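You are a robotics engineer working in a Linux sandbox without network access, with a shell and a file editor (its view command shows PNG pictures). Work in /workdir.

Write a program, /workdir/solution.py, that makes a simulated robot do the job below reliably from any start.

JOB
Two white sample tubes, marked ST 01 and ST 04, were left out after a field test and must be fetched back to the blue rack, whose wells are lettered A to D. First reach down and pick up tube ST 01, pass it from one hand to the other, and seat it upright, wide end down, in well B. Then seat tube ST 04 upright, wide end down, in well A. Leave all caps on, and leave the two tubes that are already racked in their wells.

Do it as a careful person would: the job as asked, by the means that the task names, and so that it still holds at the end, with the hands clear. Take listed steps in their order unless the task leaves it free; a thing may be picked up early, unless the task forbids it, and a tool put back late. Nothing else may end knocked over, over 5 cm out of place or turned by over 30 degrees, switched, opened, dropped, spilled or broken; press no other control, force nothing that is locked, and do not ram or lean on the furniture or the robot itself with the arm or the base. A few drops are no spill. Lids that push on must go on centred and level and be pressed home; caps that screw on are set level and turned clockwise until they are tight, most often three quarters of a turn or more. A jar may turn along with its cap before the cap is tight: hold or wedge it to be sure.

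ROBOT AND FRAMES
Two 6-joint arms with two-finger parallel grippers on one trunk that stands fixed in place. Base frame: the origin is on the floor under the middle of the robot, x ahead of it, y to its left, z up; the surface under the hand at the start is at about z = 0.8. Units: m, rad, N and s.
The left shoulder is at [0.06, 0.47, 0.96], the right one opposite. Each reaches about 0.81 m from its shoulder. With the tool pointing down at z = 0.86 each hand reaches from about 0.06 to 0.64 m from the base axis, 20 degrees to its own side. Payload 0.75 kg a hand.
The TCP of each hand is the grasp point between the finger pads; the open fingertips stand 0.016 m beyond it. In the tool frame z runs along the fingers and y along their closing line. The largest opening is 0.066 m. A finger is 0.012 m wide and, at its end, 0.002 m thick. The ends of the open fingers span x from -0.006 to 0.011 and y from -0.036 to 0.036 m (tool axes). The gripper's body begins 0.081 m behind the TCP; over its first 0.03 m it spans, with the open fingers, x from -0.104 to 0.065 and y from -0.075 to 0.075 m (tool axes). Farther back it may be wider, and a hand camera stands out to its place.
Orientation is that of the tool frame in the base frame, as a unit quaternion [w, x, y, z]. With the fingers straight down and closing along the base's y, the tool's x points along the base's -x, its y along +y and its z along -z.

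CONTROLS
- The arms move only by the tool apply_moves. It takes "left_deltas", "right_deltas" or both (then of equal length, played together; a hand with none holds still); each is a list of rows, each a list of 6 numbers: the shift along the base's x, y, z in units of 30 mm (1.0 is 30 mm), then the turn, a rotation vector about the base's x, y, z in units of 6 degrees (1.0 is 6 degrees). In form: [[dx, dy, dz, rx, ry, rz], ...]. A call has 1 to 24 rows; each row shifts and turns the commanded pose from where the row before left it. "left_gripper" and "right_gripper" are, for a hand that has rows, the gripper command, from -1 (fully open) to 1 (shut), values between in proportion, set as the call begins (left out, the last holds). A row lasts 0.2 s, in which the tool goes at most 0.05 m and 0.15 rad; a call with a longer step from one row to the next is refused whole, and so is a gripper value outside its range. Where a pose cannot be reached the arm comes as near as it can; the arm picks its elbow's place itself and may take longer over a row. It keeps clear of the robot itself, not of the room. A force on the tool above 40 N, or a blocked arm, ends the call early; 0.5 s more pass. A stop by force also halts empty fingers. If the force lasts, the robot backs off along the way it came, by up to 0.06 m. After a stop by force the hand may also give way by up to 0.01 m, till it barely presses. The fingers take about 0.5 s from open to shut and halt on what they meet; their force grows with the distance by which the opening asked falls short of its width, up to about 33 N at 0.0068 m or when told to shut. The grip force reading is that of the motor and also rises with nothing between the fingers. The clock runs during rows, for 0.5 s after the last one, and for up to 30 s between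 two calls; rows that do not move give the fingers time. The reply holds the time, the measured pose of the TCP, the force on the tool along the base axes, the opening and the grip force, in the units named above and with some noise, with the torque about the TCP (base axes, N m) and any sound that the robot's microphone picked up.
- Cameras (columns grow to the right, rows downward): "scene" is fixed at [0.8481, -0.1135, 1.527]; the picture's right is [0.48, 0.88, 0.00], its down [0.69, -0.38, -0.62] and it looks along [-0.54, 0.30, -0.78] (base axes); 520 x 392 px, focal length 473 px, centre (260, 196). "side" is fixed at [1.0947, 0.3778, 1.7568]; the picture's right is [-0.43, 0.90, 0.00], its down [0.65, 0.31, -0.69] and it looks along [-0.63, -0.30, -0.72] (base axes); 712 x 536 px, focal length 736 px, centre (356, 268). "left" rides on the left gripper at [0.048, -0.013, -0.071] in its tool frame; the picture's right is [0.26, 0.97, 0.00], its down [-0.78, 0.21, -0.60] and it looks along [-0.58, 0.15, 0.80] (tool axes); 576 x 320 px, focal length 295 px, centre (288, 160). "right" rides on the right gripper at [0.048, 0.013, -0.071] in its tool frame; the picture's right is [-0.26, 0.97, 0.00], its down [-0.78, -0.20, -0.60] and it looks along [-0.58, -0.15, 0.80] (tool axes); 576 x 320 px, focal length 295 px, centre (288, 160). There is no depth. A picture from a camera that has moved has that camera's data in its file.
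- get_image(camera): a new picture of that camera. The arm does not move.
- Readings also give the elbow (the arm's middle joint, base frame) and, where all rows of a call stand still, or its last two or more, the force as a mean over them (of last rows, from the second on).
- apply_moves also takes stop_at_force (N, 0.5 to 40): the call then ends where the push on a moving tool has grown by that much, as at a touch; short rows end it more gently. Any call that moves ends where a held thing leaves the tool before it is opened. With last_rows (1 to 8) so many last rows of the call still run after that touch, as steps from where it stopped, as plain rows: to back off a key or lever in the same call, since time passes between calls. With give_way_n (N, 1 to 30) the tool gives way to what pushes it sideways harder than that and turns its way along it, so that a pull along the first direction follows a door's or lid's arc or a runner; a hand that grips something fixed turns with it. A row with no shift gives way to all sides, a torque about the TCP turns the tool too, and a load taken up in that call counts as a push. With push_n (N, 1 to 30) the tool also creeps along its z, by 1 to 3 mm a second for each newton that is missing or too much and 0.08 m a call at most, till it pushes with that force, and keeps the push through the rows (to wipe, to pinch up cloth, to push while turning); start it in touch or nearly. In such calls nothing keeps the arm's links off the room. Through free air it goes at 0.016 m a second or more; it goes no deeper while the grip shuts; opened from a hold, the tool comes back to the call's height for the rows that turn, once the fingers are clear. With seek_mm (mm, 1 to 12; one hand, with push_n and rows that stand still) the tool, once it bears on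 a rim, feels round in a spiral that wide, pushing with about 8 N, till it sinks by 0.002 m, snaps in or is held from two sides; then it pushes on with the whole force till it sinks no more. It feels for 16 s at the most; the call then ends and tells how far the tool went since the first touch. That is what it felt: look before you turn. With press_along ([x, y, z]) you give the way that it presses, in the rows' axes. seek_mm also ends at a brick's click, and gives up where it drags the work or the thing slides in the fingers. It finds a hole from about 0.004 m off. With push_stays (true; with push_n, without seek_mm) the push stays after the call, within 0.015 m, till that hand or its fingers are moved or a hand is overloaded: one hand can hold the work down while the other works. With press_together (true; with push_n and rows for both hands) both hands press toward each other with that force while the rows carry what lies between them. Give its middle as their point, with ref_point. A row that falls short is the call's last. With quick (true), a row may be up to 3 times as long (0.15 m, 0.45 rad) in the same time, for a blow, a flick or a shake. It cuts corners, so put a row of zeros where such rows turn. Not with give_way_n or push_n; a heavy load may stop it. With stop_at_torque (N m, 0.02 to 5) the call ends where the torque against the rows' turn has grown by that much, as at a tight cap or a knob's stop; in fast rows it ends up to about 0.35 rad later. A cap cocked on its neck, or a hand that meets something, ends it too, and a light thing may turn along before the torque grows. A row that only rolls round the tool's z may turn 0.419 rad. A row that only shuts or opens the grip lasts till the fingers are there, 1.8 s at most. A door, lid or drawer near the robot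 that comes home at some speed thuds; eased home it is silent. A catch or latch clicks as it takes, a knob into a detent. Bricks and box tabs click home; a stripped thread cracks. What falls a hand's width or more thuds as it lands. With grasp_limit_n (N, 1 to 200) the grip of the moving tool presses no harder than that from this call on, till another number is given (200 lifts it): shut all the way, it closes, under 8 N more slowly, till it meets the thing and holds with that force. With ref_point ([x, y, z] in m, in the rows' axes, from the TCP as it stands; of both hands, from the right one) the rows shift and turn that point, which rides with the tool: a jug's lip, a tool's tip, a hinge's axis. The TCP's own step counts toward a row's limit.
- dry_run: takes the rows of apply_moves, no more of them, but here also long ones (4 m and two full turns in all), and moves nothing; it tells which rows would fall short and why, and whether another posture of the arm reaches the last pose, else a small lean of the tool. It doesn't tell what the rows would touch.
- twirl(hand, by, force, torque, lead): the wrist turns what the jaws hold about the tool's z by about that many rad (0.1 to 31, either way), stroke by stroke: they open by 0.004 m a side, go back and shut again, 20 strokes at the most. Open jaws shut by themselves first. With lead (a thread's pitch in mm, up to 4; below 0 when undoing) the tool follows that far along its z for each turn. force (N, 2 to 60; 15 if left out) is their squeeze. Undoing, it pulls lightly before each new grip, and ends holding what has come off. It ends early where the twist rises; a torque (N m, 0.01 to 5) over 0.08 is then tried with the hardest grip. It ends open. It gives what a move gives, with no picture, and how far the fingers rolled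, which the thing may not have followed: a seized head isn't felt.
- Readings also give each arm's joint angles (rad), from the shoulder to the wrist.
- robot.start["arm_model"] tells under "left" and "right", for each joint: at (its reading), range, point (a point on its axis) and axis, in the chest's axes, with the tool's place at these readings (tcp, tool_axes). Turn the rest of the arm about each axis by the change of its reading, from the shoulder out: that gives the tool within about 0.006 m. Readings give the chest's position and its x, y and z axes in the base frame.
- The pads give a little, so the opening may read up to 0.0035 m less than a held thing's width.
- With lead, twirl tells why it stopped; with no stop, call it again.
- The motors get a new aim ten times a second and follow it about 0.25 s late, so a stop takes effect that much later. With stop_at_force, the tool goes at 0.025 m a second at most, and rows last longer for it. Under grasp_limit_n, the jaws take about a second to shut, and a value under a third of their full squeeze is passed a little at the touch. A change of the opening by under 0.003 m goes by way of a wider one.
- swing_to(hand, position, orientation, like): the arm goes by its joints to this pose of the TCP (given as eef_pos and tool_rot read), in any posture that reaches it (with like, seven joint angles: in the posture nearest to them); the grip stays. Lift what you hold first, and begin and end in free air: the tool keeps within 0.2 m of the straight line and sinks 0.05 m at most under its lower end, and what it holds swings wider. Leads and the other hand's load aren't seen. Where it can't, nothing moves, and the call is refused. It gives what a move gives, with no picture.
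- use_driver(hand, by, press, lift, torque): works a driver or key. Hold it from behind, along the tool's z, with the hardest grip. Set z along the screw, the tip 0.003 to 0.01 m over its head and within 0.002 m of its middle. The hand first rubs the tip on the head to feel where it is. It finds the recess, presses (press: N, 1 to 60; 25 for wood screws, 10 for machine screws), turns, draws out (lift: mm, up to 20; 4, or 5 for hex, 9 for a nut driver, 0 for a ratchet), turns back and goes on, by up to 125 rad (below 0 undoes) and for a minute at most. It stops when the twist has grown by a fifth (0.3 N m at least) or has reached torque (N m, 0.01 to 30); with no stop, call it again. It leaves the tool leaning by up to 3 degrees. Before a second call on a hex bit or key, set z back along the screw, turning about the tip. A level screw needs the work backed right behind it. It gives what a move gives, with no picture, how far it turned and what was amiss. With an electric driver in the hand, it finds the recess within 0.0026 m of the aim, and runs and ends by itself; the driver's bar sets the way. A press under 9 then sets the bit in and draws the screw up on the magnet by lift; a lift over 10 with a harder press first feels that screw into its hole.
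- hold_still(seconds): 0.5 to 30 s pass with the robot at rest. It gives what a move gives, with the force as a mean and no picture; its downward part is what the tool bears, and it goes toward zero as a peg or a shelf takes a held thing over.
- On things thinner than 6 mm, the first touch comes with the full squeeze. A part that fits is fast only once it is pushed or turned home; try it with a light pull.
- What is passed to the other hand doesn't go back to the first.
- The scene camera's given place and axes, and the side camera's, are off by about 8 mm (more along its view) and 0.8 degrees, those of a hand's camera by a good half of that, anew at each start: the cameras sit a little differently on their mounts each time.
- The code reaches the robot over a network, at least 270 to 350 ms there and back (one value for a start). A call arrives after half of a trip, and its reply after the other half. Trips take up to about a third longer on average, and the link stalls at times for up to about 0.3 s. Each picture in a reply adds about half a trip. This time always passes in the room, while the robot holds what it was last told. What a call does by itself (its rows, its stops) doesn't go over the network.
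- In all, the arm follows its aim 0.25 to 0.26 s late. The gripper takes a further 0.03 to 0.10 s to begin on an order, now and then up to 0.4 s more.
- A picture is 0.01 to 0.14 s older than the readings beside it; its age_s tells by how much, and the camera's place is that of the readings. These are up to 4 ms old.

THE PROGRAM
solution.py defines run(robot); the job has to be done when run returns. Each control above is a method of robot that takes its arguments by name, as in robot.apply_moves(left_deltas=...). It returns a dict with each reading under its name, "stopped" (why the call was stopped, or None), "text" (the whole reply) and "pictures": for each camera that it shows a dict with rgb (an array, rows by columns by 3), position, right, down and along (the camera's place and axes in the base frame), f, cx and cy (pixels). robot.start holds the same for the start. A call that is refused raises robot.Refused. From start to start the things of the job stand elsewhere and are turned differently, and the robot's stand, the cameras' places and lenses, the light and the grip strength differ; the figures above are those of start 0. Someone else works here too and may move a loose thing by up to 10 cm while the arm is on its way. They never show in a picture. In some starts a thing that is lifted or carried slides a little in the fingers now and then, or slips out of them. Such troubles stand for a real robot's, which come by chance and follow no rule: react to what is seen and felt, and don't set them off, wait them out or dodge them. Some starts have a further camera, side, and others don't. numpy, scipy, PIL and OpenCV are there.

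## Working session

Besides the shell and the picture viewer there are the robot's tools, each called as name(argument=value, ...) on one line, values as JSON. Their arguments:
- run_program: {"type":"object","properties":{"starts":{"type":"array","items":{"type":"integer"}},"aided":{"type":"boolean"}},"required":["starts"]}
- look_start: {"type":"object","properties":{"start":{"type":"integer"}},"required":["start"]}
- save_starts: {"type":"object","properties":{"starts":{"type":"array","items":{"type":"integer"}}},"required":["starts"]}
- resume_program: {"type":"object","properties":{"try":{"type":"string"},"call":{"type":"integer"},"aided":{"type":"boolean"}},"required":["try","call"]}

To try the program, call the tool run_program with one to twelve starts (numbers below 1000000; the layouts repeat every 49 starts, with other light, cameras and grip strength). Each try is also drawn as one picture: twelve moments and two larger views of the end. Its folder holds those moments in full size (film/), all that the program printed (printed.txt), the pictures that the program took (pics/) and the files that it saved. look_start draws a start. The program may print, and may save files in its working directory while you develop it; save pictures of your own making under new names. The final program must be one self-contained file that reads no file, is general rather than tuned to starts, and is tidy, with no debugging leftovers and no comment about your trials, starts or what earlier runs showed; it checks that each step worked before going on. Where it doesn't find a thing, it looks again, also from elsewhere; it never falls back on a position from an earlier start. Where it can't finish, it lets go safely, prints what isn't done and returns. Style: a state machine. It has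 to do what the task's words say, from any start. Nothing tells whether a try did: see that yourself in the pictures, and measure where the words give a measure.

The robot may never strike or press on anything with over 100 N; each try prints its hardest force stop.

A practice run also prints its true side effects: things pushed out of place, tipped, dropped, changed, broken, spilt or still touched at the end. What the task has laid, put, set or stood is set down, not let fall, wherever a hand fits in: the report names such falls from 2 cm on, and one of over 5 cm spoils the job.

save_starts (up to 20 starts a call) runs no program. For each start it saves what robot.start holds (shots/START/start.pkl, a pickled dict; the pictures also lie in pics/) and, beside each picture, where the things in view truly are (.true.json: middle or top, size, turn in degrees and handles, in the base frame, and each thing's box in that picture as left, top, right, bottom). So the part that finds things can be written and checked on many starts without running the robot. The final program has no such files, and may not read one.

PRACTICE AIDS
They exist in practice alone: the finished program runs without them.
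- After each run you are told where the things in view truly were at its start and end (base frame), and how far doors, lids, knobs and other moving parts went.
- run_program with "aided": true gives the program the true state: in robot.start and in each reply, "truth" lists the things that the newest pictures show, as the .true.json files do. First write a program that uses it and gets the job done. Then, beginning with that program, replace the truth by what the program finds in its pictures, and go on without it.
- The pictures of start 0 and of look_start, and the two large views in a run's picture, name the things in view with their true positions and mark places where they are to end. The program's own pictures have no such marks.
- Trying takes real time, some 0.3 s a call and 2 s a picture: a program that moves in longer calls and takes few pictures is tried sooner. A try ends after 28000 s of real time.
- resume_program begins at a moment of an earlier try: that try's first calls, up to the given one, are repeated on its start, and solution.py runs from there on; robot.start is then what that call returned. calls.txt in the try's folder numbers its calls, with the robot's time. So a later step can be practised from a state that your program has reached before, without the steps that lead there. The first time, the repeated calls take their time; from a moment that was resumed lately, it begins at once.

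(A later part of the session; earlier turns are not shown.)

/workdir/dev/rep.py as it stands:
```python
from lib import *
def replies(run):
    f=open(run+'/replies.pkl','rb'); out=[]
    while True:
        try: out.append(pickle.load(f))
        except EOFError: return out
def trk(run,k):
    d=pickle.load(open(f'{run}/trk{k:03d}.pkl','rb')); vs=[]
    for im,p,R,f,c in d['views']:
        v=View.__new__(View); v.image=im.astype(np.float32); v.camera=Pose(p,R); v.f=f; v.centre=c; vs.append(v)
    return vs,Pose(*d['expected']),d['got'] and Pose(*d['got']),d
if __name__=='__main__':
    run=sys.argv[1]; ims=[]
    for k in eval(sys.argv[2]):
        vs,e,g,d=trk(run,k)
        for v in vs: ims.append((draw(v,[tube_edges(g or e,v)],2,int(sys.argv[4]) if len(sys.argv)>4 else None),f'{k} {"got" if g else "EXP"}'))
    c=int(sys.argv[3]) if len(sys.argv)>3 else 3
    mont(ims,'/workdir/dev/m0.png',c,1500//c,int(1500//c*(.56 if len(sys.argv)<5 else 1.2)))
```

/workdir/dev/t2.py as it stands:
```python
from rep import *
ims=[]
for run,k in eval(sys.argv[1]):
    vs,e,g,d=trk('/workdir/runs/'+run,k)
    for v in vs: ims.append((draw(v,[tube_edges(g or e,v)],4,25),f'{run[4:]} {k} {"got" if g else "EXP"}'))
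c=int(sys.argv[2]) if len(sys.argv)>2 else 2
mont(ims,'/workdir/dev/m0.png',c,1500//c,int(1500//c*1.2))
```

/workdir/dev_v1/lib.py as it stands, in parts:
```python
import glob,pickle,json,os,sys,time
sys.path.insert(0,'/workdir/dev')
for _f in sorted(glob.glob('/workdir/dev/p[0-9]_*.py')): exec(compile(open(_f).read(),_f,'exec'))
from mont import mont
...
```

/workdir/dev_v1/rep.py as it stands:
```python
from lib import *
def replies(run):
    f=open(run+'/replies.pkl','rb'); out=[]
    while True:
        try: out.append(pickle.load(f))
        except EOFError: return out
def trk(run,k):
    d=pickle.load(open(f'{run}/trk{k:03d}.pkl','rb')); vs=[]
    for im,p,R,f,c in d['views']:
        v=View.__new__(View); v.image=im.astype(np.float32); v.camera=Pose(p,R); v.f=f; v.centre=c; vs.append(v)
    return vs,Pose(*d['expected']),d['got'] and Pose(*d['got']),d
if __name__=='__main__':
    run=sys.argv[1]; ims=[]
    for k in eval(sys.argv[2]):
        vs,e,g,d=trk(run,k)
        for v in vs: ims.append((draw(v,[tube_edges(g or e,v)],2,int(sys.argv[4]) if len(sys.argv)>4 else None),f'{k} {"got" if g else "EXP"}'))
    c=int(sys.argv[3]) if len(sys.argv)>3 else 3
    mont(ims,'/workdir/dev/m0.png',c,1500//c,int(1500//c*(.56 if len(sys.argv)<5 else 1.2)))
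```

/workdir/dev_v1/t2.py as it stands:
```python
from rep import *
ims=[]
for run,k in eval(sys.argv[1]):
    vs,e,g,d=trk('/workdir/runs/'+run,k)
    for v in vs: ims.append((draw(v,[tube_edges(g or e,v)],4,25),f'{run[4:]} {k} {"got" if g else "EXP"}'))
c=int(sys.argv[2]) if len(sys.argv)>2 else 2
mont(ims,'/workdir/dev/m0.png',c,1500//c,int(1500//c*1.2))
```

View /workdir/start0/pics/000_scene.png

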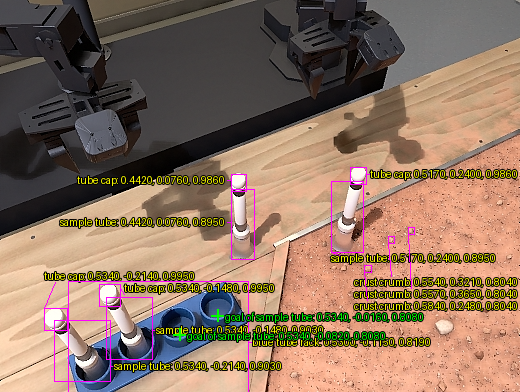

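run_program(starts=[16,17,18,19,20,21,22,23,24,25], aided=false)

```text
start 16: the program ran to its end; ended at 575 s after 305 calls; force stops 0; side effects: tube is still touched; tube does not stay where it was left; picture: runs/010_start16/film.png
truly, at the start (base frame, m): sample tube middle [0.542, 0.174, 0.895], turned 143.0 degrees; rack well B top [0.534, -0.082, 0.808], turned -90.0 degrees; sample tube middle [0.437, 0.029, 0.895], turned 43.0 degrees; rack well A top [0.534, -0.016, 0.808], turned -90.0 degrees; tube cap middle [0.437, 0.029, 0.986], turned 43.0 degrees; tube cap middle [0.534, -0.148, 0.995], turned -80.0 degrees; tube cap middle [0.534, -0.214, 0.995], turned -105.0 degrees; sample tube middle [0.534, -0.148, 0.903], turned -80.0 degrees; gravel stone middle [0.487, 0.776, 0.805], turned 44.0 degrees; gravel stone middle [0.497, 0.79, 0.803], turned -33.0 degrees; pebble middle [0.496, 0.813, 0.804], turned -47.0 degrees; sample tube middle [0.534, -0.214, 0.903], turned -105.0 degrees; gravel stone middle [0.493, 0.839, 0.805], turned -20.0 degrees; gravel stone middle [0.486, 0.866, 0.804], turned 48.0 degrees; pebble middle [0.517, 0.793, 0.804], turned -64.0 degrees; crust crumb middle [0.519, 0.706, 0.803], turned -22.0 degrees
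truly, at the end (base frame, m): sample tube middle [0.536, -0.081, 0.903], turned -26.0 degrees; rack well B top [0.534, -0.082, 0.808], turned -90.0 degrees; sample tube middle [0.537, 0.01, 0.972], turned 46.0 degrees; rack well A top [0.534, -0.016, 0.808], turned -90.0 degrees; tube cap middle [0.541, 0.011, 1.063], turned 46.0 degrees; tube cap middle [0.536, -0.081, 0.995], turned -26.0 degrees; tube cap middle [0.534, -0.148, 0.995], turned -80.0 degrees; tube cap middle [0.534, -0.214, 0.995], turned -105.0 degrees; sample tube middle [0.534, -0.148, 0.903], turned -80.0 degrees; sample tube middle [0.534, -0.214, 0.903], turned -105.0 degrees; blue tube rack middle [0.53, -0.115, 0.819], turned -90.0 degrees; crust crumb middle [0.564, 0.212, 0.803], turned 82.0 degrees; crust crumb middle [0.505, 0.209, 0.804], turned -71.0 degrees; crust crumb middle [0.519, 0.237, 0.804], turned -37.0 degrees; crust crumb middle [0.584, 0.248, 0.804], turned 28.0 degrees; crust crumb middle [0.627, 0.24, 0.803], turned 70.0 degrees
truly, parts that move: tester power switch turns from 0 (shut) to 18 (open) degrees: -0 at the start, -0 to -0 on the way, -0 at the end; green test button slides from 0 (shut) to 4 (open) mm: -0 at the start, -0 to -0 on the way, -0 at the end
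Could not line the tube up with its well: the tube cannot be made out at the rack
Could not line the tube up with its well: the rack has been moved
Could not line the tube up with its well: the tube cannot be made out at the rack
Could not line the tube up with its well: the tube cannot be made out at the rack
Could not line the tube up with its well: the tube cannot be made out at the rack
Could not line the tube up with its well: the tube cannot be made out at the rack
Could not line the tube up with its well: the tube cannot be made out at the rack
Could not line the tube up with its well: the tube cannot be made out at the rack
Could not line the tube up with its well: the tube cannot be made out at the rack
Could not line the tube up with its well: the rack has been moved
Could not line the tube up with its well: the tube cannot be made out at the rack
Could not line the tube up with its well: the tube cannot be made out at the rack
Could not line the tube up with its well: the tube cannot be made out at the rack
Could not line the tube up with its well: the tube cannot be made out at the rack
Not done: ST 04 is not seated in well A.

start 17: the program ran to its end; ended at 409 s after 212 calls; force stops 0; side effects: tube rack was pushed out of place; tube is still touched; picture: runs/010_start17/film.png
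truly, at the start (base frame, m): sample tube middle [0.496, 0.174, 0.895], turned 68.0 degrees; rack well B top [0.534, -0.082, 0.808], turned -90.0 degrees; sample tube middle [0.366, 0.044, 0.895], turned 166.0 degrees; rack well A top [0.534, -0.016, 0.808], turned -90.0 degrees; tube cap middle [0.366, 0.044, 0.986], turned 166.0 degrees; tube cap middle [0.534, -0.148, 0.995], turned -80.0 degrees; tube cap middle [0.534, -0.214, 0.995], turned -105.0 degrees; sample tube middle [0.534, -0.148, 0.903], turned -80.0 degrees; tube cap middle [0.496, 0.174, 0.986], turned 68.0 degrees; sample tube middle [0.534, -0.214, 0.903], turned -105.0 degrees; blue tube rack middle [0.53, -0.115, 0.819], turned -90.0 degrees; crust crumb middle [0.505, 0.209, 0.804], turned -71.0 degrees; crust crumb middle [0.519, 0.237, 0.804], turned -37.0 degrees; crust crumb middle [0.564, 0.212, 0.803], turned 82.0 degrees; crust crumb middle [0.554, 0.321, 0.804], turned 0.0 degrees; crust crumb middle [0.677, 0.041, 0.803], turned 41.0 degrees
truly, at the end (base frame, m): sample tube middle [0.351, 0.029, 0.903], turned -46.0 degrees; rack well B top [0.35, 0.028, 0.807], turned -62.0 degrees; sample tube middle [0.378, 0.094, 0.892], turned 151.0 degrees; rack well A top [0.319, 0.087, 0.807], turned -62.0 degrees; tube cap middle [0.413, -0.091, 0.994], turned -72.0 degrees; tube cap middle [0.383, -0.032, 0.994], turned -53.0 degrees; tube cap middle [0.442, 0.101, 0.957], turned 151.0 degrees; sample tube middle [0.413, -0.091, 0.903], turned -72.0 degrees; tube cap middle [0.351, 0.029, 0.994], turned -46.0 degrees; sample tube middle [0.383, -0.032, 0.903], turned -53.0 degrees; blue tube rack middle [0.362, -0.003, 0.819], turned -62.0 degrees; crust crumb middle [0.505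, 0.209, 0.804], turned -71.0 degrees; crust crumb middle [0.519, 0.237, 0.804], turned -37.0 degrees; crust crumb middle [0.584, 0.248, 0.804], turned 28.0 degrees; crust crumb middle [0.554, 0.321, 0.804], turned 0.0 degrees; crust crumb middle [0.677, 0.041, 0.803], turned 41.0 degrees
Could not lower the tube into its well: the tube has not gone into the well
Could not recover from a setback: row 1 steps farther than a row can; nothing moved
Could not recover from a setback: the left hand did not get to its place
Could not recover from a setback: row 1 steps farther than a row can; nothing moved
Could not recover from a setback: the left hand did not get to its place
Could not recover from a setback: the left hand did not get to its place
Could not recover from a setback: the left hand did not get to its place
Could not recover from a setback: the left hand did not get to its place
Could not recover from a setback: the left hand did not get to its place
Could not recover from a setback: row 1 steps farther than a row can; nothing moved
Could not recover from a setback: the left hand did not get to its place
Could not recover from a setback: the left hand did not get to its place
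Could not recover from a setback: row 1 steps farther than a row can; nothing moved
Could not recover from a setback: row 1 steps farther than a row can; nothing moved
Not done: ST 04 is not seated in well A.

start 18: the program ran to its end; ended at 440 s after 206 calls; force stops 0; side effects: tube is still touched; picture: runs/010_start18/film.png
truly, at the start (base frame, m): sample tube middle [0.622, 0.342, 0.895], turned -89.0 degrees; rack well B top [0.534, -0.032, 0.808], turned -90.0 degrees; sample tube middle [0.402, 0.227, 0.895], turned -57.0 degrees; rack well A top [0.534, 0.034, 0.808], turned -90.0 degrees; tube cap middle [0.534, -0.098, 0.995], turned -80.0 degrees; tube cap middle [0.534, -0.164, 0.995], turned -105.0 degrees; sample tube middle [0.534, -0.098, 0.903], turned -80.0 degrees; sample tube middle [0.534, -0.164, 0.903], turned -105.0 degrees; blue tube rack middle [0.53, -0.065, 0.819], turned -90.0 degrees; tube cap middle [0.402, 0.227, 0.986], turned -57.0 degrees
truly, at the end (base frame, m): sample tube middle [0.501, -0.03, 1.018], turned 103.0 degrees; rack well B top [0.534, -0.032, 0.808], turned -90.0 degrees; sample tube middle [0.402, 0.227, 0.895], turned -57.0 degrees; rack well A top [0.534, 0.034, 0.808], turned -90.0 degrees; tube cap middle [0.493, -0.029, 1.109], turned 103.0 degrees; tube cap middle [0.534, -0.098, 0.995], turned -80.0 degrees; tube cap middle [0.402, 0.227, 0.986], turned -57.0 degrees; tube cap middle [0.534, -0.164, 0.995], turned -105.0 degrees; sample tube middle [0.534, -0.098, 0.903], turned -80.0 degrees; sample tube middle [0.534, -0.164, 0.903], turned -105.0 degrees; crust crumb middle [0.677, 0.091, 0.803], turned 41.0 degrees; blue tube rack middle [0.53, -0.065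, 0.819], turned -90.0 degrees; flat pebble middle [0.729, 0.339, 0.808], turned -107.0 degrees; crust crumb middle [0.793, 0.01, 0.803], turned 82.0 degrees; crust crumb middle [0.832, 0.076, 0.803], turned 89.0 degrees; tester power switch middle [0.736, -0.303, 0.891], turned to -0.0 degrees (shut 0.0, open 18.0)
truly, parts that move: green test button slides from 0 (shut) to 4 (open) mm: -0 at the start, -0 to -0 on the way, -0 at the end; tester power switch turns from 0 (shut) to 18 (open) degrees: -0 at the start, -0 to -0 on the way, -0 at the end; tester lid turns from 0 (shut) to 100 (open) degrees: -0 at the start, -0 to -0 on the way, -0 at the end
Could not line the tube up with its well: the tube cannot be made out at the rack
Could not line the tube up with its well: the tube cannot be made out at the rack
Could not line the tube up with its well: the tube cannot be made out at the rack
Could not line the tube up with its well: the tube cannot be made out at the rack
Could not line the tube up with its well: the tube cannot be made out at the rack
Could not line the tube up with its well: the tube cannot be made out at the rack
Could not line the tube up with its well: the tube cannot be made out at the rack
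Could not line the tube up with its well: the tube cannot be made out at the rack
Could not line the tube up with its well: the tube cannot be made out at the rack
Could not line the tube up with its well: the tube cannot be made out at the rack
Could not line the tube up with its well: the tube cannot be made out at the rack
Could not line the tube up with its well: the tube cannot be made out at the rack
Could not line the tube up with its well: the tube cannot be made out at the rack
Could not line the tube up with its well: the tube cannot be made out at the rack
Not done: ST 01 is not seated in well B.
Not done: ST 04 is not seated in well A.

start 19: the program ran to its end; ended at 279 s after 153 calls; force stops 0; side effects: none; picture: runs/010_start19/film.png
truly, at the start (base frame, m): sample tube middle [0.51, 0.222, 0.895], turned 123.0 degrees; rack well B top [0.534, -0.132, 0.808], turned -90.0 degrees; sample tube middle [0.349, 0.107, 0.895], turned 89.0 degrees; rack well A top [0.534, -0.066, 0.808], turned -90.0 degrees; tube cap middle [0.349, 0.107, 0.986], turned 89.0 degrees; tube cap middle [0.534, -0.198, 0.995], turned -80.0 degrees; tube cap middle [0.51, 0.222, 0.986], turned 123.0 degrees; tube cap middle [0.534, -0.264, 0.995], turned -105.0 degrees; sample tube middle [0.534, -0.198, 0.903], turned -80.0 degrees; sample tube middle [0.534, -0.264, 0.903], turned -105.0 degrees; blue tube rack middle [0.53, -0.165, 0.819], turned -90.0 degrees; crust crumb middle [0.505, 0.159, 0.804], turned -71.0 degrees; crust crumb middle [0.519, 0.187, 0.804], turned -37.0 degrees; crust crumb middle [0.564, 0.162, 0.803], turned 82.0 degrees; crust crumb middle [0.614, 0.088, 0.803], turned -87.0 degrees; crust crumb middle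 [0.554, 0.271, 0.804], turned 0.0 degrees
truly, at the end (base frame, m): sample tube middle [0.535, -0.134, 0.903], turned -47.0 degrees; rack well B top [0.534, -0.132, 0.808], turned -90.0 degrees; sample tube middle [0.533, -0.067, 0.903], turned 93.0 degrees; rack well A top [0.534, -0.066, 0.808], turned -90.0 degrees; tube cap middle [0.534, -0.264, 0.995], turned -105.0 degrees; tube cap middle [0.534, -0.198, 0.995], turned -80.0 degrees; sample tube middle [0.534, -0.264, 0.903], turned -105.0 degrees; tube cap middle [0.535, -0.134, 0.995], turned -47.0 degrees; sample tube middle [0.534, -0.198, 0.903], turned -80.0 degrees; tube cap middle [0.533, -0.067, 0.995], turned 93.0 degrees; crust crumb middle [0.557, 0.315, 0.804], turned -38.0 degrees; crust crumb middle [0.554, 0.271, 0.804], turned 0.0 degrees; crust crumb middle [0.519, 0.187, 0.804], turned -37.0 degrees; crust crumb middle [0.588, 0.507, 0.804], turned -90.0 degrees; crust crumb middle [0.505, 0.159, 0.804], turned -71.0 degrees; grey rock core middle [0.545, -0.601, 0.809], turned -90.0 degrees
Both tubes are seated in their wells.

start 20: the program ran to its end; ended at 303 s after 164 calls; force stops 0; side effects: none; picture: runs/010_start20/film.png
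truly, at the start (base frame, m): sample tube middle [0.541, 0.165, 0.895], turned 103.0 degrees; rack well B top [0.534, -0.082, 0.808], turned -90.0 degrees; sample tube middle [0.442, 0.07, 0.895], turned 126.0 degrees; rack well A top [0.534, -0.016, 0.808], turned -90.0 degrees; tube cap middle [0.442, 0.07, 0.986], turned 126.0 degrees; tube cap middle [0.534, -0.148, 0.995], turned -80.0 degrees; tube cap middle [0.534, -0.214, 0.995], turned -105.0 degrees; sample tube middle [0.534, -0.148, 0.903], turned -80.0 degrees; gravel stone middle [0.487, 0.776, 0.805], turned 44.0 degrees; gravel stone middle [0.497, 0.789, 0.803], turned -33.0 degrees; pebble middle [0.496, 0.813, 0.804], turned -47.0 degrees; gravel stone middle [0.493, 0.839, 0.805], turned -20.0 degrees; sample tube middle [0.534, -0.214, 0.903], turned -105.0 degrees; pebble middle [0.517, 0.793, 0.804], turned -64.0 degrees; gravel stone middle [0.486, 0.866, 0.804], turned 48.0 degrees; crust crumb middle [0.519, 0.706, 0.803], turned -22.0 degrees
truly, at the end (base frame, m): sample tube middle [0.535, -0.085, 0.903], turned -68.0 degrees; rack well B top [0.534, -0.082, 0.808], turned -90.0 degrees; sample tube middle [0.536, -0.018, 0.903], turned 125.0 degrees; rack well A top [0.534, -0.016, 0.808], turned -90.0 degrees; tube cap middle [0.534, -0.214, 0.995], turned -105.0 degrees; tube cap middle [0.534, -0.148, 0.995], turned -80.0 degrees; sample tube middle [0.534, -0.214, 0.903], turned -105.0 degrees; tube cap middle [0.535, -0.085, 0.995], turned -68.0 degrees; sample tube middle [0.534, -0.148, 0.903], turned -80.0 degrees; grey rock core middle [0.545, -0.551, 0.809], turned -90.0 degrees; brown rock core middle [0.545, -0.591, 0.809], turned -90.0 degrees; white core tray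 middle [0.545, -0.59, 0.806], turned -90.0 degrees; tube cap middle [0.536, -0.018, 0.995], turned 125.0 degrees; cream rock core middle [0.545, -0.631, 0.809], turned -90.0 degrees; tester power switch middle [0.736, -0.353, 0.891], turned to -0.0 degrees (shut 0.0, open 18.0)
truly, parts that move: tester power switch turns from 0 (shut) to 18 (open) degrees: -0 at the start, -0 to -0 on the way, -0 at the end
Could not grasp the tube: the tube is not where it was
Both tubes are seated in their wells.

start 21: the program ran to its end; ended at 359 s after 191 calls; force stops 0; side effects: none; picture: runs/010_start21/film.png
truly, at the start (base frame, m): sample tube middle [0.572, 0.225, 0.895], turned 4.0 degrees; rack well B top [0.534, -0.032, 0.808], turned -90.0 degrees; sample tube middle [0.423, 0.138, 0.895], turned 34.0 degrees; rack well A top [0.534, 0.034, 0.808], turned -90.0 degrees; tube cap middle [0.534, -0.098, 0.995], turned -80.0 degrees; tube cap middle [0.534, -0.164, 0.995], turned -105.0 degrees; tube cap middle [0.423, 0.138, 0.986], turned 34.0 degrees; sample tube middle [0.534, -0.098, 0.903], turned -80.0 degrees; sample tube middle [0.534, -0.164, 0.903], turned -105.0 degrees; blue tube rack middle [0.53, -0.065, 0.819], turned -90.0 degrees; tube cap middle [0.572, 0.225, 0.986], turned 4.0 degrees; gravel stone middle [0.487, 0.826, 0.805], turned 44.0 degrees; gravel stone middle [0.497, 0.84, 0.803], turned -33.0 degrees; pebble middle [0.496, 0.863, 0.804], turned -47.0 degrees; crust crumb middle [0.519, 0.756, 0.803], turned -22.0 degrees; gravel stone middle [0.493, 0.889, 0.805], turned -20.0 degrees
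truly, at the end (base frame, m): sample tube middle [0.534, -0.034, 0.903], turned -146.0 degrees; rack well B top [0.534, -0.032, 0.808], turned -90.0 degrees; sample tube middle [0.533, 0.036, 0.903], turned -13.0 degrees; rack well A top [0.534, 0.034, 0.808], turned -90.0 degrees; tube cap middle [0.534, -0.164, 0.995], turned -105.0 degrees; tube cap middle [0.534, -0.098, 0.995], turned -80.0 degrees; crust crumb middle [0.519, 0.287, 0.804], turned -37.0 degrees; crust crumb middle [0.554, 0.371, 0.804], turned 0.0 degrees; sample tube middle [0.534, -0.164, 0.903], turned -105.0 degrees; crust crumb middle [0.557, 0.415, 0.804], turned -38.0 degrees; crust crumb middle [0.505, 0.259, 0.804], turned -71.0 degrees; grey rock core middle [0.545, -0.501, 0.809], turned -90.0 degrees; crust crumb middle [0.573, 0.491, 0.803], turned -72.0 degrees; brown rock core middle [0.545, -0.541, 0.809], turned -90.0 degrees; white core tray middle [0.545, -0.54, 0.806], turned -90.0 degrees; crust crumb middle [0.584, 0.298, 0.804], turned 28.0 degrees
truly, parts that move: tester power switch turns from 0 (shut) to 18 (open) degrees: -0 at the start, -0 to -0 on the way, -0 at the end; green test button slides from 0 (shut) to 4 (open) mm: -0 at the start, -0 to -0 on the way, -0 at the end
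Could not grasp the tube: the tube is not where it was
Could not grasp the tube: the tube is not where it was
Both tubes are seated in their wells.

start 22: the program ran to its end; ended at 316 s after 165 calls; force stops 0; side effects: none; picture: runs/010_start22/film.png
truly, at the start (base frame, m): sample tube middle [0.56, 0.172, 0.895], turned 16.0 degrees; rack well B top [0.534, -0.082, 0.808], turned -90.0 degrees; sample tube middle [0.434, 0.119, 0.895], turned 45.0 degrees; rack well A top [0.534, -0.016, 0.808], turned -90.0 degrees; tube cap middle [0.434, 0.119, 0.986], turned 45.0 degrees; tube cap middle [0.56, 0.172, 0.986], turned 16.0 degrees; tube cap middle [0.534, -0.148, 0.995], turned -80.0 degrees; tube cap middle [0.534, -0.214, 0.995], turned -105.0 degrees; sample tube middle [0.534, -0.148, 0.903], turned -80.0 degrees; crust crumb middle [0.505, 0.209, 0.804], turned -71.0 degrees; sample tube middle [0.534, -0.214, 0.903], turned -105.0 degrees; crust crumb middle [0.519, 0.237, 0.804], turned -37.0 degrees; blue tube rack middle [0.53, -0.115, 0.819], turned -90.0 degrees; crust crumb middle [0.555, 0.197, 0.803], turned 88.0 degrees; crust crumb middle [0.564, 0.212, 0.803], turned 82.0 degrees; crust crumb middle [0.554, 0.321, 0.804], turned 0.0 degrees
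truly, at the end (base frame, m): sample tube middle [0.534, -0.083, 0.903], turned -136.0 degrees; rack well B top [0.534, -0.082, 0.808], turned -90.0 degrees; sample tube middle [0.535, -0.016, 0.903], turned 43.0 degrees; rack well A top [0.534, -0.016, 0.808], turned -90.0 degrees; tube cap middle [0.534, -0.214, 0.995], turned -105.0 degrees; tube cap middle [0.534, -0.148, 0.995], turned -80.0 degrees; sample tube middle [0.534, -0.214, 0.903], turned -105.0 degrees; tube cap middle [0.534, -0.083, 0.995], turned -136.0 degrees; crust crumb middle [0.557, 0.365, 0.804], turned -38.0 degrees; crust crumb middle [0.554, 0.321, 0.804], turned 0.0 degrees; sample tube middle [0.534, -0.148, 0.903], turned -80.0 degrees; crust crumb middle [0.519, 0.237, 0.804], turned -37.0 degrees; crust crumb middle [0.505, 0.209, 0.804], turned -71.0 degrees; grey rock core middle [0.545, -0.551, 0.809], turned -90.0 degrees; crust crumb middle [0.584, 0.248, 0.804], turned 28.0 degrees; crust crumb middle [0.564, 0.212, 0.803], turned 82.0 degrees
Both tubes are seated in their wells.

start 23: the program ran to its end; ended at 325 s after 172 calls; force stops 0; side effects: none; picture: runs/010_start23/film.png
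truly, at the start (base frame, m): sample tube middle [0.5, 0.312, 0.895], turned -42.0 degrees; rack well B top [0.534, -0.032, 0.808], turned -90.0 degrees; sample tube middle [0.321, 0.19, 0.895], turned -76.0 degrees; rack well A top [0.534, 0.034, 0.808], turned -90.0 degrees; tube cap middle [0.5, 0.312, 0.986], turned -42.0 degrees; tube cap middle [0.321, 0.19, 0.986], turned -76.0 degrees; tube cap middle [0.534, -0.098, 0.995], turned -80.0 degrees; sample tube middle [0.534, -0.098, 0.903], turned -80.0 degrees; crust crumb middle [0.519, 0.287, 0.804], turned -37.0 degrees; tube cap middle [0.534, -0.164, 0.995], turned -105.0 degrees; crust crumb middle [0.505, 0.259, 0.804], turned -71.0 degrees; crust crumb middle [0.554, 0.371, 0.804], turned 0.0 degrees; blue tube rack middle [0.53, -0.065, 0.819], turned -90.0 degrees; crust crumb middle [0.557, 0.415, 0.804], turned -38.0 degrees; sample tube middle [0.534, -0.164, 0.903], turned -105.0 degrees; crust crumb middle [0.555, 0.247, 0.803], turned 88.0 degrees
truly, at the end (base frame, m): sample tube middle [0.534, -0.031, 0.903], turned 149.0 degrees; rack well B top [0.534, -0.032, 0.808], turned -90.0 degrees; sample tube middle [0.533, 0.033, 0.903], turned 134.0 degrees; rack well A top [0.534, 0.034, 0.808], turned -90.0 degrees; tube cap middle [0.534, -0.164, 0.995], turned -105.0 degrees; tube cap middle [0.534, -0.098, 0.995], turned -80.0 degrees; sample tube middle [0.534, -0.164, 0.903], turned -105.0 degrees; crust crumb middle [0.519, 0.287, 0.804], turned -37.0 degrees; crust crumb middle [0.505, 0.259, 0.804], turned -71.0 degrees; crust crumb middle [0.554, 0.371, 0.804], turned 0.0 degrees; grey rock core middle [0.545, -0.501, 0.809], turned -90.0 degrees; crust crumb middle [0.557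, 0.415, 0.804], turned -38.0 degrees; brown rock core middle [0.545, -0.541, 0.809], turned -90.0 degrees; white core tray middle [0.545, -0.54, 0.806], turned -90.0 degrees; crust crumb middle [0.564, 0.262, 0.803], turned 82.0 degrees; crust crumb middle [0.555, 0.247, 0.803], turned 88.0 degrees
truly, parts that move: green test button slides from 0 (shut) to 4 (open) mm: -0 at the start, -0 to -0 on the way, -0 at the end; tester power switch turns from 0 (shut) to 18 (open) degrees: -0 at the start, -0 to -0 on the way, -0 at the end; tester lid turns from 0 (shut) to 100 (open) degrees: -0 at the start, -0 to -0 on the way, -0 at the end
Could not reach for the tube: the tube is not where it was
Both tubes are seated in their wells.

start 24: the program ran to its end; ended at 178 s after 94 calls; force stops 6, the hardest at 40 N; side effects: tube is still touched; picture: runs/010_start24/film.png
truly, at the start (base frame, m): sample tube middle [0.502, 0.311, 0.895], turned 154.0 degrees; rack well B top [0.534, -0.032, 0.808], turned -90.0 degrees; sample tube middle [0.335, 0.112, 0.895], turned -67.0 degrees; rack well A top [0.534, 0.034, 0.808], turned -90.0 degrees; tube cap middle [0.335, 0.112, 0.986], turned -67.0 degrees; tube cap middle [0.502, 0.311, 0.986], turned 154.0 degrees; tube cap middle [0.534, -0.098, 0.995], turned -80.0 degrees; tube cap middle [0.534, -0.164, 0.995], turned -105.0 degrees; sample tube middle [0.534, -0.098, 0.903], turned -80.0 degrees; crust crumb middle [0.505, 0.259, 0.804], turned -71.0 degrees; crust crumb middle [0.519, 0.287, 0.804], turned -37.0 degrees; sample tube middle [0.534, -0.164, 0.903], turned -105.0 degrees; crust crumb middle [0.555, 0.247, 0.803], turned 88.0 degrees; crust crumb middle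 [0.564, 0.262, 0.803], turned 82.0 degrees; blue tube rack middle [0.53, -0.065, 0.819], turned -90.0 degrees; crust crumb middle [0.584, 0.298, 0.804], turned 28.0 degrees
truly, at the end (base frame, m): sample tube middle [0.281, -0.062, 1.225], turned 87.0 degrees; rack well B top [0.534, -0.032, 0.808], turned -90.0 degrees; sample tube middle [0.335, 0.112, 0.895], turned -67.0 degrees; rack well A top [0.534, 0.034, 0.808], turned -90.0 degrees; tube cap middle [0.276, -0.082, 1.314], turned 87.0 degrees; tube cap middle [0.335, 0.112, 0.986], turned -67.0 degrees; tube cap middle [0.534, -0.098, 0.995], turned -80.0 degrees; tube cap middle [0.534, -0.164, 0.995], turned -105.0 degrees; sample tube middle [0.534, -0.098, 0.903], turned -80.0 degrees; sample tube middle [0.534, -0.164, 0.903], turned -105.0 degrees
truly, parts that move: green test button slides from 0 (shut) to 4 (open) mm: -0 at the start, -0 to -0 on the way, -0 at the end; tester power switch turns from 0 (shut) to 18 (open) degrees: -0 at the start, -0 to -0 on the way, -0 at the end; vent valve turns from 0 (shut) to 90 (open) degrees: 0 at the start, 0 to 0 on the way, 0 at the end; tester lid turns from 0 (shut) to 100 (open) degrees: -0 at the start, -0 to -0 on the way, -0 at the end
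Could not grasp the tube: the tube is not where it was
Could not grasp the tube: the fingers have missed the tube
Could not recover from a setback: the left hand did not get to its place
Could not recover from a setback: the left arm was stopped: stopped in row 6 (left hand): the force on the tool passed its limit at 40 N (the readings are from after the stop) (hand on the other arm); the commanded pose is now the measured one
Could not recover from a setback: the left arm was stopped: stopped in row 3 (left hand): the arm was blocked (hand on the other arm); the commanded pose is now the measured one
Could not recover from a setback: the left arm was stopped: stopped in row 3 (left hand): the force on the tool passed its limit at 40 N (the readings are from after the stop) (hand on the other arm); the commanded pose is now the measured one
Could not recover from a setback: the left arm was stopped: stopped in row 5 (left hand): the force on the tool passed its limit at 40 N (the readings are from after the stop) (hand on the other arm); the commanded pose is now the measured one
Could not recover from a setback: the left arm was stopped: stopped in row 6 (left hand): the force on the tool passed its limit at 40 N (the readings are from after the stop) (hand on the other arm); the commanded pose is now the measured one
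Could not recover from a setback: the left arm was stopped: stopped in row 7 (left hand): the force on the tool passed its limit at 40 N (the readings are from after the stop) (hand on the other arm); the commanded pose is now the measured one
Could not recover from a setback: the left arm was stopped: stopped in row 6 (left hand): the force on the tool passed its limit at 40 N (the readings are from after the stop) (hand on the other arm); the commanded pose is now the measured one
Could not recover from a setback: row 4 steps farther than a row can; nothing moved
Could not recover from a setback: row 1 steps farther than a row can; nothing moved
Could not recover from a setback: row 4 steps farther than a row can; nothing moved
Could not recover from a setback: row 4 steps farther than a row can; nothing moved
Not done: ST 01 has not been passed from hand to hand.
Not done: ST 01 is not seated in well B.
Not done: ST 04 is not seated in well A.

start 25: the program ran to its end; ended at 280 s after 162 calls; force stops 0; side effects: none; picture: runs/010_start25/film.png
truly, at the start (base frame, m): sample tube middle [0.565, 0.272, 0.895], turned 66.0 degrees; rack well B top [0.584, -0.082, 0.808], turned -90.0 degrees; sample tube middle [0.447, 0.171, 0.895], turned 89.0 degrees; rack well A top [0.584, -0.016, 0.808], turned -90.0 degrees; tube cap middle [0.584, -0.148, 0.995], turned -80.0 degrees; tube cap middle [0.447, 0.171, 0.986], turned 89.0 degrees; tube cap middle [0.584, -0.214, 0.995], turned -105.0 degrees; sample tube middle [0.584, -0.148, 0.903], turned -80.0 degrees; sample tube middle [0.584, -0.214, 0.903], turned -105.0 degrees; blue tube rack middle [0.58, -0.115, 0.819], turned -90.0 degrees; gravel stone middle [0.537, 0.776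, 0.805], turned 44.0 degrees; pebble middle [0.546, 0.813, 0.804], turned -47.0 degrees; gravel stone middle [0.547, 0.789, 0.803], turned -33.0 degrees; gravel stone middle [0.543, 0.839, 0.805], turned -20.0 degrees; gravel stone middle [0.536, 0.866, 0.804], turned 48.0 degrees; tube cap middle [0.565, 0.272, 0.986], turned 66.0 degrees
truly, at the end (base frame, m): sample tube middle [0.582, -0.082, 0.903], turned -107.0 degrees; rack well B top [0.584, -0.082, 0.808], turned -90.0 degrees; sample tube middle [0.582, -0.015, 0.903], turned 63.0 degrees; rack well A top [0.584, -0.016, 0.808], turned -90.0 degrees; tube cap middle [0.584, -0.214, 0.995], turned -105.0 degrees; tube cap middle [0.584, -0.148, 0.995], turned -80.0 degrees; sample tube middle [0.584, -0.214, 0.903], turned -105.0 degrees; tube cap middle [0.582, -0.082, 0.995], turned -107.0 degrees; crust crumb middle [0.607, 0.365, 0.804], turned -38.0 degrees; sample tube middle [0.584, -0.148, 0.903], turned -80.0 degrees; crust crumb middle [0.556, 0.552, 0.803], turned -69.0 degrees; crust crumb middle [0.604, 0.321, 0.804], turned 0.0 degrees; crust crumb middle [0.569, 0.237, 0.804], turned -37.0 degrees; crust crumb middle [0.623, 0.44, 0.803], turned -72.0 degrees; grey rock core middle [0.595, -0.551, 0.809], turned -90.0 degrees; crust crumb middle [0.551, 0.597, 0.804], turned -1.0 degrees
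truly, parts that move: green test button slides from 0 (shut) to 4 (open) mm: -0 at the start, -0 to -0 on the way, -0 at the end; tester power switch turns from 0 (shut) to 18 (open) degrees: -0 at the start, -0 to -0 on the way, -0 at the end
Both tubes are seated in their wells.
```

```bash
cd /workdir/runs; grep -v "route\|arrived\|label" 010_start16/log.txt | awk '/== REACH/{n++} n>=3' | head -60 | cut -c1-200
```

```text
 225.4 #117 == REACH left ST 04
 230.5 #120   track 26 ('like 0.82 28/34', [-0.3, 0.5, 1.5], [-1.1, -0.7, -0.0])
 230.5 #120   track 27 ('like 0.83 31/34', [-1.9, 0.6, 1.3], [-0.3, -0.4, -0.0])
 230.5 #121   track 28 ('like 0.81 32/34', [6.3, 10.1, 13.5], [-2.6, -1.0, -0.1])
 230.5 #121   error left [9.0, 2.7, -0.9] [1.2, -2.2, -8.7]
 240.5 #125 == GRASP left ST 04
 240.5 #126   track 29 ('like 0.80 21/22', [-8.6, -13.7, -6.9], [-0.3, 2.5, -0.1])
 240.5 #126   error left [16.7, 18.0, 11.8] [0.8, -0.2, -7.4]
 245.3 #128   glided left True lead [0.2, -0.1, -0.6, 0.2, -0.6, -0.2] miss [-0.0, 0.7, 0.2] [0.1, 0.1, -0.0]
 245.3 #129   track 30 ('like 0.71 20/22', [2.2, -1.0, 1.4], [-0.7, 0.1, -0.0])
 245.3 #129   error left [13.8, 20.0, 10.1] [1.0, 0.3, -7.8]
 249.8 #131   glided left True lead [-0.1, -0.3, -0.8, 0.4, 0.0, -0.0] miss [-1.2, -0.0, -0.3] [-0.1, 0.2, 0.3]
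 249.8 #132   track 31 ('like 0.46 14/15', [2.0, 0.7, 2.6], [1.6, -1.5, -0.0])
 249.8 #132   error left [11.8, 19.2, 7.9] [0.7, -1.8, -7.6]
 253.6 #134   glided left True lead [-0.1, -0.3, -0.9, 0.4, 0.2, -0.4] miss [0.7, -0.4, 1.7] [-0.1, -0.0, 0.2]
 255.8 #135   closed left 0.0141
 255.8 #135 == LIFT left ST 04
 258.3 #136   glided left True lead [-0.2, -2.6, -0.7, -0.4, -0.4, 0.3] miss [1.0, 0.0, 3.6] [-0.3, -0.3, 0.4]
 258.3 #137   slide 32 0.000500000000000056
 258.3 #137   grip left h 125.3 off [4.3, 0.2] pitch 22.2 roll 0.0 0.0141
 258.3 #137 == HOVER left ST 04
 266.8 #140 == ALIGN left ST 04
 266.8 #141   tie right (46, 59, [-20.2, 21.3, 2.8])
 266.8 #142   tie None (72, 95, [0.1, -0.2, 0.0])
 266.8 #142   track 33 ('like 0.42 33/43', [0.2, 2.8, 0.6], [0.4, -0.6, -0.0])
 266.8 #143   tie None (32, 42, [0.3, 0.3, 0.9])
 266.8 #143   track 34 None
 266.8 #143 !! SETBACK the tube cannot be made out at the rack
 266.8 #143 == RECOVER left ST 04
 272.5 #144   glided left True lead [-0.2, -3.1, -0.8, 2.3, -0.1, -2.1] miss [-0.5, -0.5, 3.7] [-0.7, -0.0, 0.9]
 279.5 #147 == SURVEY left ST 04
 279.5 #149   tie None (78, 100, [-1.4, -1.0, 1.5])
 279.5 #149   stock True [ 0.548 -0.1    0.8  ] [('ST 01', [0.548, -0.067, 0.808], [0.0, 0.0, 1.0]), ('ST 04', [0.543, 0.018, 0.916], [0.01, -0.01, 1.0])] []
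 279.5 #149 == IDENTIFY left ST 04
 279.5 #149 == CHOOSE left ST 04
 279.5 #149 == HOVER left ST 04
 289.6 #151 == ALIGN left ST 04
 289.6 #152   tie right (63, 76, [-0.9, 0.8, 5.1])
 289.6 #153   tie None (73, 97, [-0.2, 0.0, -0.1])
 289.6 #153   track 35 ('like 0.46 34/49', [2.6, 4.6, 2.2], [0.5, 0.3, -0.0])
 289.6 #154   tie None (25, 33, [-1.8, -0.6, 1.3])
 289.6 #154   track 36 None
 289.6 #154 !! SETBACK the tube cannot be made out at the rack
 289.6 #154 == RECOVER left ST 04
 297.2 #156   glided left True lead [0.1, -3.2, -0.6, -0.5, -0.3, 0.5] miss [-1.2, 0.4, -0.3] [0.3, -0.3, 1.5]
 302.9 #158 == SURVEY left ST 04
 302.9 #160   tie None (77, 100, [-1.3, -0.8, 0.6])
 302.9 #160   stock True [ 0.549 -0.099  0.8  ] [('ST 01', [0.55, -0.066, 0.808], [0.0, 0.0, 1.0]), ('ST 04', [0.55, 0.019, 0.923], [0.0, 0.0, 1.0])] []
 302.9 #160 == IDENTIFY left ST 04
 302.9 #160 == CHOOSE left ST 04
 302.9 #160 == HOVER left ST 04
 313.6 #162 == ALIGN left ST 04
 313.6 #163   tie right (46, 61, [-0.7, -4.9, 1.9])
 313.6 #164   tie None (72, 95, [-0.2, -0.0, -0.1])
 313.6 #164   track 37 None
 313.6 #165   tie None (21, 26, [-4.1, -1.2, 1.9])
 313.6 #165   track 38 None
 313.6 #165 !! SETBACK the tube cannot be made out at the rack
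 313.6 #165 == RECOVER left ST 04
 320.8 #167   glided left True lead [-0.1, -3.1, -0.8, 0.1, -0.1, 0.1] miss [1.1, 0.9, 0.6] [-0.0, -0.1, 1.5]
```

View /workdir/runs/010_start17/film.png

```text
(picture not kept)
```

```bash
cd /workdir/runs; grep -v "label" 010_start17/log.txt | awk '/== HOVER/{n++} n>=2' | head -60 | cut -c1-220
```

```text
 192.0 #105 == HOVER left ST 04
 192.0 #105   route left 4 cpu 0.3 q [31.0, 43.8, 56.3, 72.1, 55.0, -88.1] p [0.537 0.002 1.014]
 192.0 #105 REFUSED swing_to it found no way there; nothing moved [49.5, 17.6, 0.0, 90.6, 72.0, 6.4, -74.2]
 201.3 #108   arrived left miss [1.4, -2.6, 7.5] dq [0.1, -0.0, -0.9, 0.4, -0.1, 0.1]
 201.3 #108   route right 2 cpu 0.0 q [50.6, 12.2, 94.3, -10.7, 43.3, 17.7] p [ 0.403 -0.092  0.985]
 206.3 #109   arrived right miss [1.9, 2.7, 3.0] dq [-0.1, 0.1, -0.4, 0.0, -0.4, -0.2]
 206.3 #109 == ALIGN left ST 04
 206.3 #110   tie right (53, 71, [4.2, -11.2, -5.1])
 206.3 #111   tie None (87, 97, [0.1, 0.1, 0.0])
 206.3 #111   track 31 ('like 0.43 36/54', [0.9, -0.7, 3.5], [1.4, 1.3, -0.0])
 206.3 #112   tie None (49, 59, [0.2, 0.1, 0.1])
 206.3 #112   track 32 ('like 0.54 53/87', [-0.7, -1.7, 2.1], [1.3, 1.3, -0.0])
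 206.3 #112   measure foot [-5.9, 19.4, 69.9] c [-2.7, 20.2, 69.8] tilt [1.9, 0.5]
 206.3 #112   error left [-3.7, -6.0, -3.4] [-0.9, 0.1, -1.7]
 211.8 #113   glided left True lead [0.2, -0.7, -0.7, 0.2, -0.4, 0.1] miss [-0.2, -0.4, 2.7] [0.2, -0.4, 0.1]
 211.8 #114   tie right (55, 70, [-0.2, -0.2, -0.3])
 211.8 #115   tie None (87, 98, [-0.1, -0.1, -0.2])
 211.8 #115   track 33 ('like 0.54 38/59', [1.9, -2.0, 1.1], [1.0, -0.8, -0.0])
 211.8 #116   tie None (46, 55, [0.2, 0.1, -0.0])
 211.8 #116   track 34 ('like 0.66 57/87', [0.2, -2.5, 1.2], [0.1, -0.9, -0.0])
 211.8 #116   measure foot [-0.7, -0.5, 50.5] c [0.2, -1.7, 50.5] tilt [0.5, -0.7]
 211.8 #116   error left [-3.4, -8.5, -2.4] [-0.9, 1.0, -1.8]
 221.8 #120   glided left True lead [-0.1, -3.3, -0.2, -0.0, 0.3, 0.6] miss [0.3, -0.8, 0.8] [0.1, 0.0, 0.0]
 221.8 #121   tie right (54, 68, [-0.1, -0.2, -0.2])
 221.8 #122   tie None (85, 96, [-0.0, 0.0, -0.1])
 221.8 #122   track 35 ('like 0.63 40/56', [1.2, 0.7, 0.5], [0.9, 0.5, -0.0])
 221.8 #122   measure foot [-0.9, 0.2, 36.8] c [0.5, 1.2, 36.7] tilt [0.8, 0.6]
 221.8 #122   error left [-2.2, -7.8, -1.8] [-0.6, 0.6, -2.6]
 221.8 #122 == LOWER left ST 04
 230.5 #126   glided left True lead [0.3, -0.4, 0.2, -0.2, -0.0, 0.7] miss [-0.5, 0.4, 0.6] [-0.0, 0.3, -0.0]
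 242.6 #133   glided left False lead [-0.5, 0.8, 0.5, -1.2, -0.2, -0.2] miss [0.1, -0.5, -4.0] [0.2, 0.3, 0.3]
 257.4 #140   glided left False lead [-0.6, 1.5, 0.5, -1.4, 0.2, 0.1] miss [0.8, 0.1, -9.0] [0.3, 1.0, -0.3]
 257.4 #141   tie right (52, 67, [0.1, 1.3, -0.2])
 257.4 #142   tie None (81, 97, [-0.3, 1.0, -0.5])
 257.4 #142   track 36 ('like 0.65 41/54', [-0.0, -1.6, 1.8], [-0.0, -3.0, -0.1])
 257.4 #142   measure foot [1.3, 4.4, 30.9] c [-0.3, -0.3, 30.8] tilt [-1.0, -2.8]
 257.4 #142   error left [-2.2, -9.4, -0.3] [-0.6, 3.6, -2.4]
 257.4 #142 !! SETBACK the tube has not gone into the well
 257.4 #142 == RECOVER left ST 04
 257.4 #142 REFUSED apply_moves row 1 steps farther than a row can; nothing moved 0.0
 257.4 #142 == RECOVER left ST 04
 276.1 #149 !! SETBACK the left hand did not get to its place
 276.1 #149 == RECOVER left ST 04
 276.1 #149 REFUSED apply_moves row 1 steps farther than a row can; nothing moved 0.0
 276.1 #149 == RECOVER left ST 04
 292.7 #156 !! SETBACK the left hand did not get to its place
 292.7 #156 == RECOVER left ST 04
 308.8 #163 !! SETBACK the left hand did not get to its place
 308.8 #163 == RECOVER left ST 04
 325.0 #170 !! SETBACK the left hand did not get to its place
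 325.0 #170 == RECOVER left ST 04
 341.1 #177 !! SETBACK the left hand did not get to its place
 341.1 #177 == RECOVER left ST 04
 357.5 #184 !! SETBACK the left hand did not get to its place
 357.5 #184 == RECOVER left ST 04
 359.6 #185 REFUSED apply_moves row 1 steps farther than a row can; nothing moved 0.0
 359.6 #185 == RECOVER left ST 04
 376.5 #192 !! SETBACK the left hand did not get to its place
 376.5 #192 == RECOVER left ST 04
 393.3 #199 !! SETBACK the left hand did not get to its place
```

```bash
cd /workdir/runs; grep -v "label\|arrived" 010_start18/log.txt | awk '/== LET_GO/{n++} n>=1' | head -24 | cut -c1-200; echo; grep -v "label" 010_start24/log.txt | awk '/== PRESENT/{n++} n>=1' | head -50 | cut -c1-200
```

```text
  84.9 #50 == LET_GO right ST 01
  91.5 #53   glided left True lead [-0.1, -0.1, 0.0, 0.7, -0.1, -0.7] miss [-0.1, -1.0, -1.6] [0.3, -0.1, 0.1]
  91.5 #54   slide 18 0.0010000000000000564
  91.5 #54   grip right h 159.7 off [3.0, 0.5] pitch 8.4 roll 0.5 0.013
  91.5 #54 == HOVER right ST 01
  91.5 #54   route right 4 cpu 0.2 q [61.1, 36.8, 67.6, 87.9, -68.8, -75.6] p [ 0.508 -0.044  1.078]
 104.5 #57   route left None cpu 1.1 q [27.1, 43.4, 50.8, 44.8, 75.1, -68.4] p [0.524 0.08  0.974]
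 104.5 #57   route left 4 cpu 0.6 q [30.2, 30.6, 61.7, 28.7, 75.5, -64.5] p [0.486 0.115 1.004]
 114.2 #61 == ALIGN right ST 01
 114.2 #62   tie left None
 114.2 #63   tie None (76, 94, [0.1, 0.1, -0.3])
 114.2 #64   tie None (83, 102, [0.0, 0.1, 0.1])
 114.2 #64   track 19 None
 114.2 #64 !! SETBACK the tube cannot be made out at the rack
 114.2 #64 == RECOVER right ST 01
 118.6 #65   route left 2 cpu 0.0 q [14.9, -27.5, 108.1, 0.1, 69.4, -0.1] p [0.36 0.39 1.13]
 126.8 #68   glided right True lead [-0.0, -3.2, -0.7, -0.7, 0.1, 0.3] miss [-0.2, -0.3, 1.4] [0.0, 0.0, 0.0]
 126.8 #68 == SURVEY right ST 01
 126.8 #70   tie None (78, 97, [0.1, 0.1, -0.2])
 126.8 #70   tie None (87, 110, [-0.0, 0.3, -0.5])
 126.8 #70   stock True [ 0.522 -0.072  0.8  ] [('ST 04', [0.387, 0.22, 0.8], [0.0, 0.0, 1.0]), ('ST 01', [0.519, -0.022, 0.913], [0.01, 0.01, 1.0])] []
 126.8 #70 == IDENTIFY right ST 01
 126.8 #70 == CHOOSE right ST 01
 126.8 #70 == HOVER right ST 01

  54.9 #30 == PRESENT left ST 01
  54.9 #30   route left 4 cpu 0.3 q [40.2, 40.0, 70.3, 68.0, 70.9, -104.9] p [ 0.372 -0.023  0.958]
  68.5 #34   arrived left miss [0.0, -2.8, 6.0] dq [0.0, -0.1, -0.7, 0.5, 0.3, -0.2]
  68.5 #35   slide 15 5.551115123125783e-17
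  68.5 #35   grip left h 100.3 off [5.3, -0.5] pitch 28.9 roll 0.4 0.0145
  68.5 #35 == REACH right ST 01
  68.5 #35   route right 2 cpu 0.0 q [48.0, 2.9, 134.7, -15.7, -41.1, 11.3] p [ 0.35  -0.095  1.009]
  74.6 #38   arrived right miss [-1.9, 0.6, -2.1] dq [0.1, 0.4, 0.4, -0.1, -1.1, 0.3]
  74.6 #38 == GRASP right ST 01
  74.6 #39   track 16 None
  74.6 #39 !! SETBACK the tube is not where it was
  74.6 #39 == RECOVER right ST 01
  79.5 #41   glided left True lead [-0.0, -3.5, -0.2, 0.2, -0.2, 0.1] miss [0.3, 0.1, 0.3] [-0.1, -0.3, 0.3]
  81.0 #42   route right 4 cpu 0.2 q [14.9, -27.5, 108.1, 0.1, 69.4, -0.1] p [ 0.36 -0.39  1.13]
  88.2 #46   arrived right miss [2.1, -0.1, 5.1] dq [-0.5, 0.2, -0.8, 0.6, 0.2, -0.3]
  88.2 #46 == SURVEY right ST 01
  88.2 #48   tie None (96, 108, [0.1, -0.1, 0.5])
  88.2 #48   tie None (104, 112, [-0.2, 0.0, -0.1])
  88.2 #48   stock True [ 0.538 -0.067  0.8  ] [('ST 04', [0.339, 0.109, 0.8], [0.0, 0.0, 1.0]), ('ST 01', [0.391, -0.025, 0.9], [0.0, -0.01, 1.0])] []
  88.2 #48 == IDENTIFY right ST 01
  88.2 #48 == CHOOSE right ST 01
  88.2 #48 == PRESENT right ST 01
  88.2 #48   route left 4 cpu 0.2 q [67.7, 11.7, 97.3, -6.2, 7.6, 5.3] p [ 0.284 -0.067  1.055]
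  96.8 #49 REFUSED swing_to it found no way there; nothing moved [67.7, 9.1, 0.0, 97.3, -6.2, 7.6, 5.3]
 102.8 #50   arrived left miss [-1.2, -2.3, 2.8] dq [0.2, -0.0, -0.3, 0.8, -0.3, -0.7]
 102.8 #51   slide 17 5.551115123125783e-17
 102.8 #51   grip left h 100.3 off [5.3, -0.5] pitch 28.9 roll 0.4 0.0138
 102.8 #51 == REACH right ST 01
 102.8 #51   route right 2 cpu 0.0 q [24.6, 6.5, 106.1, -95.2, -82.9, 67.8] p [ 0.329 -0.13   1.11 ]
 110.7 #55   arrived right miss [0.2, 1.3, 3.5] dq [0.1, 0.2, -0.7, 0.3, -0.6, 0.1]
 110.7 #55 == GRASP right ST 01
 110.7 #56   track 18 ('like 0.47 10/11', [-39.9, -1.0, -13.4], [2.0, 1.7, -0.0])
 110.7 #56   error right [38.7, -0.1, 13.5] [0.3, -0.9, -2.4]
 115.8 #58   glided right True lead [0.1, -0.0, 0.1, 0.5, -0.1, -0.1] miss [0.6, -0.5, -1.8] [-0.1, 0.2, -0.4]
 115.8 #59   track 19 ('like 0.58 14/14', [3.1, 4.6, 0.9], [-1.2, -1.0, -0.0])
 115.8 #59   error right [36.5, -3.5, 11.9] [0.1, -0.4, -0.9]
 120.2 #61   glided right True lead [0.1, -0.3, -0.8, 0.9, -0.1, -0.0] miss [0.7, -0.2, 1.7] [0.1, 0.1, -0.1]
 120.2 #62   track 20 ('like 0.54 14/15', [1.5, 2.5, 1.8], [0.5, -1.4, -0.0])
 120.2 #62   error right [34.5, -5.7, 10.8] [0.1, 1.1, -0.9]
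 122.5 #63   glided right True lead [-0.2, -0.2, -0.7, 0.9, -0.4, 0.4] miss [2.0, 0.1, -1.5] [-0.1, 0.7, 0.1]
 129.2 #64   closed right 0.0387
 129.2 #64 !! SETBACK the fingers have missed the tube
 129.2 #64 == RECOVER right ST 01
 142.1 #71 !! SETBACK the left hand did not get to its place
 142.1 #71 == RECOVER right ST 01
 144.0 #72 STOPPED stopped in row 6 (left hand): the force on the tool passed its limit at 40 N (the readings are from after the stop) (hand on the other arm); the commanded pose is now the measured o
 144.0 #72 !! SETBACK the left arm was stopped: stopped in row 6 (left hand): the force on the tool passed its limit at 40 N (the readings are from after the stop) (hand on the other arm); the command
 144.0 #72 == RECOVER right ST 01
 153.2 #77 STOPPED stopped in row 3 (left hand): the arm was blocked (hand on the other arm); the commanded pose is now the measured one
 153.2 #77 !! SETBACK the left arm was stopped: stopped in row 3 (left hand): the arm was blocked (hand on the other arm); the commanded pose is now the measured one
```

```bash
cd /workdir/dev_v1; sed -i "s#/workdir/dev/p\[#/workdir/dev_v1/p[#; s#insert(0,'/workdir/dev')#insert(0,'/workdir/dev_v1')#" lib.py; python t2.py "[('010_start16',34),('010_start16',38),('010_start18',19)]" 4
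```

```text
(no output)
```

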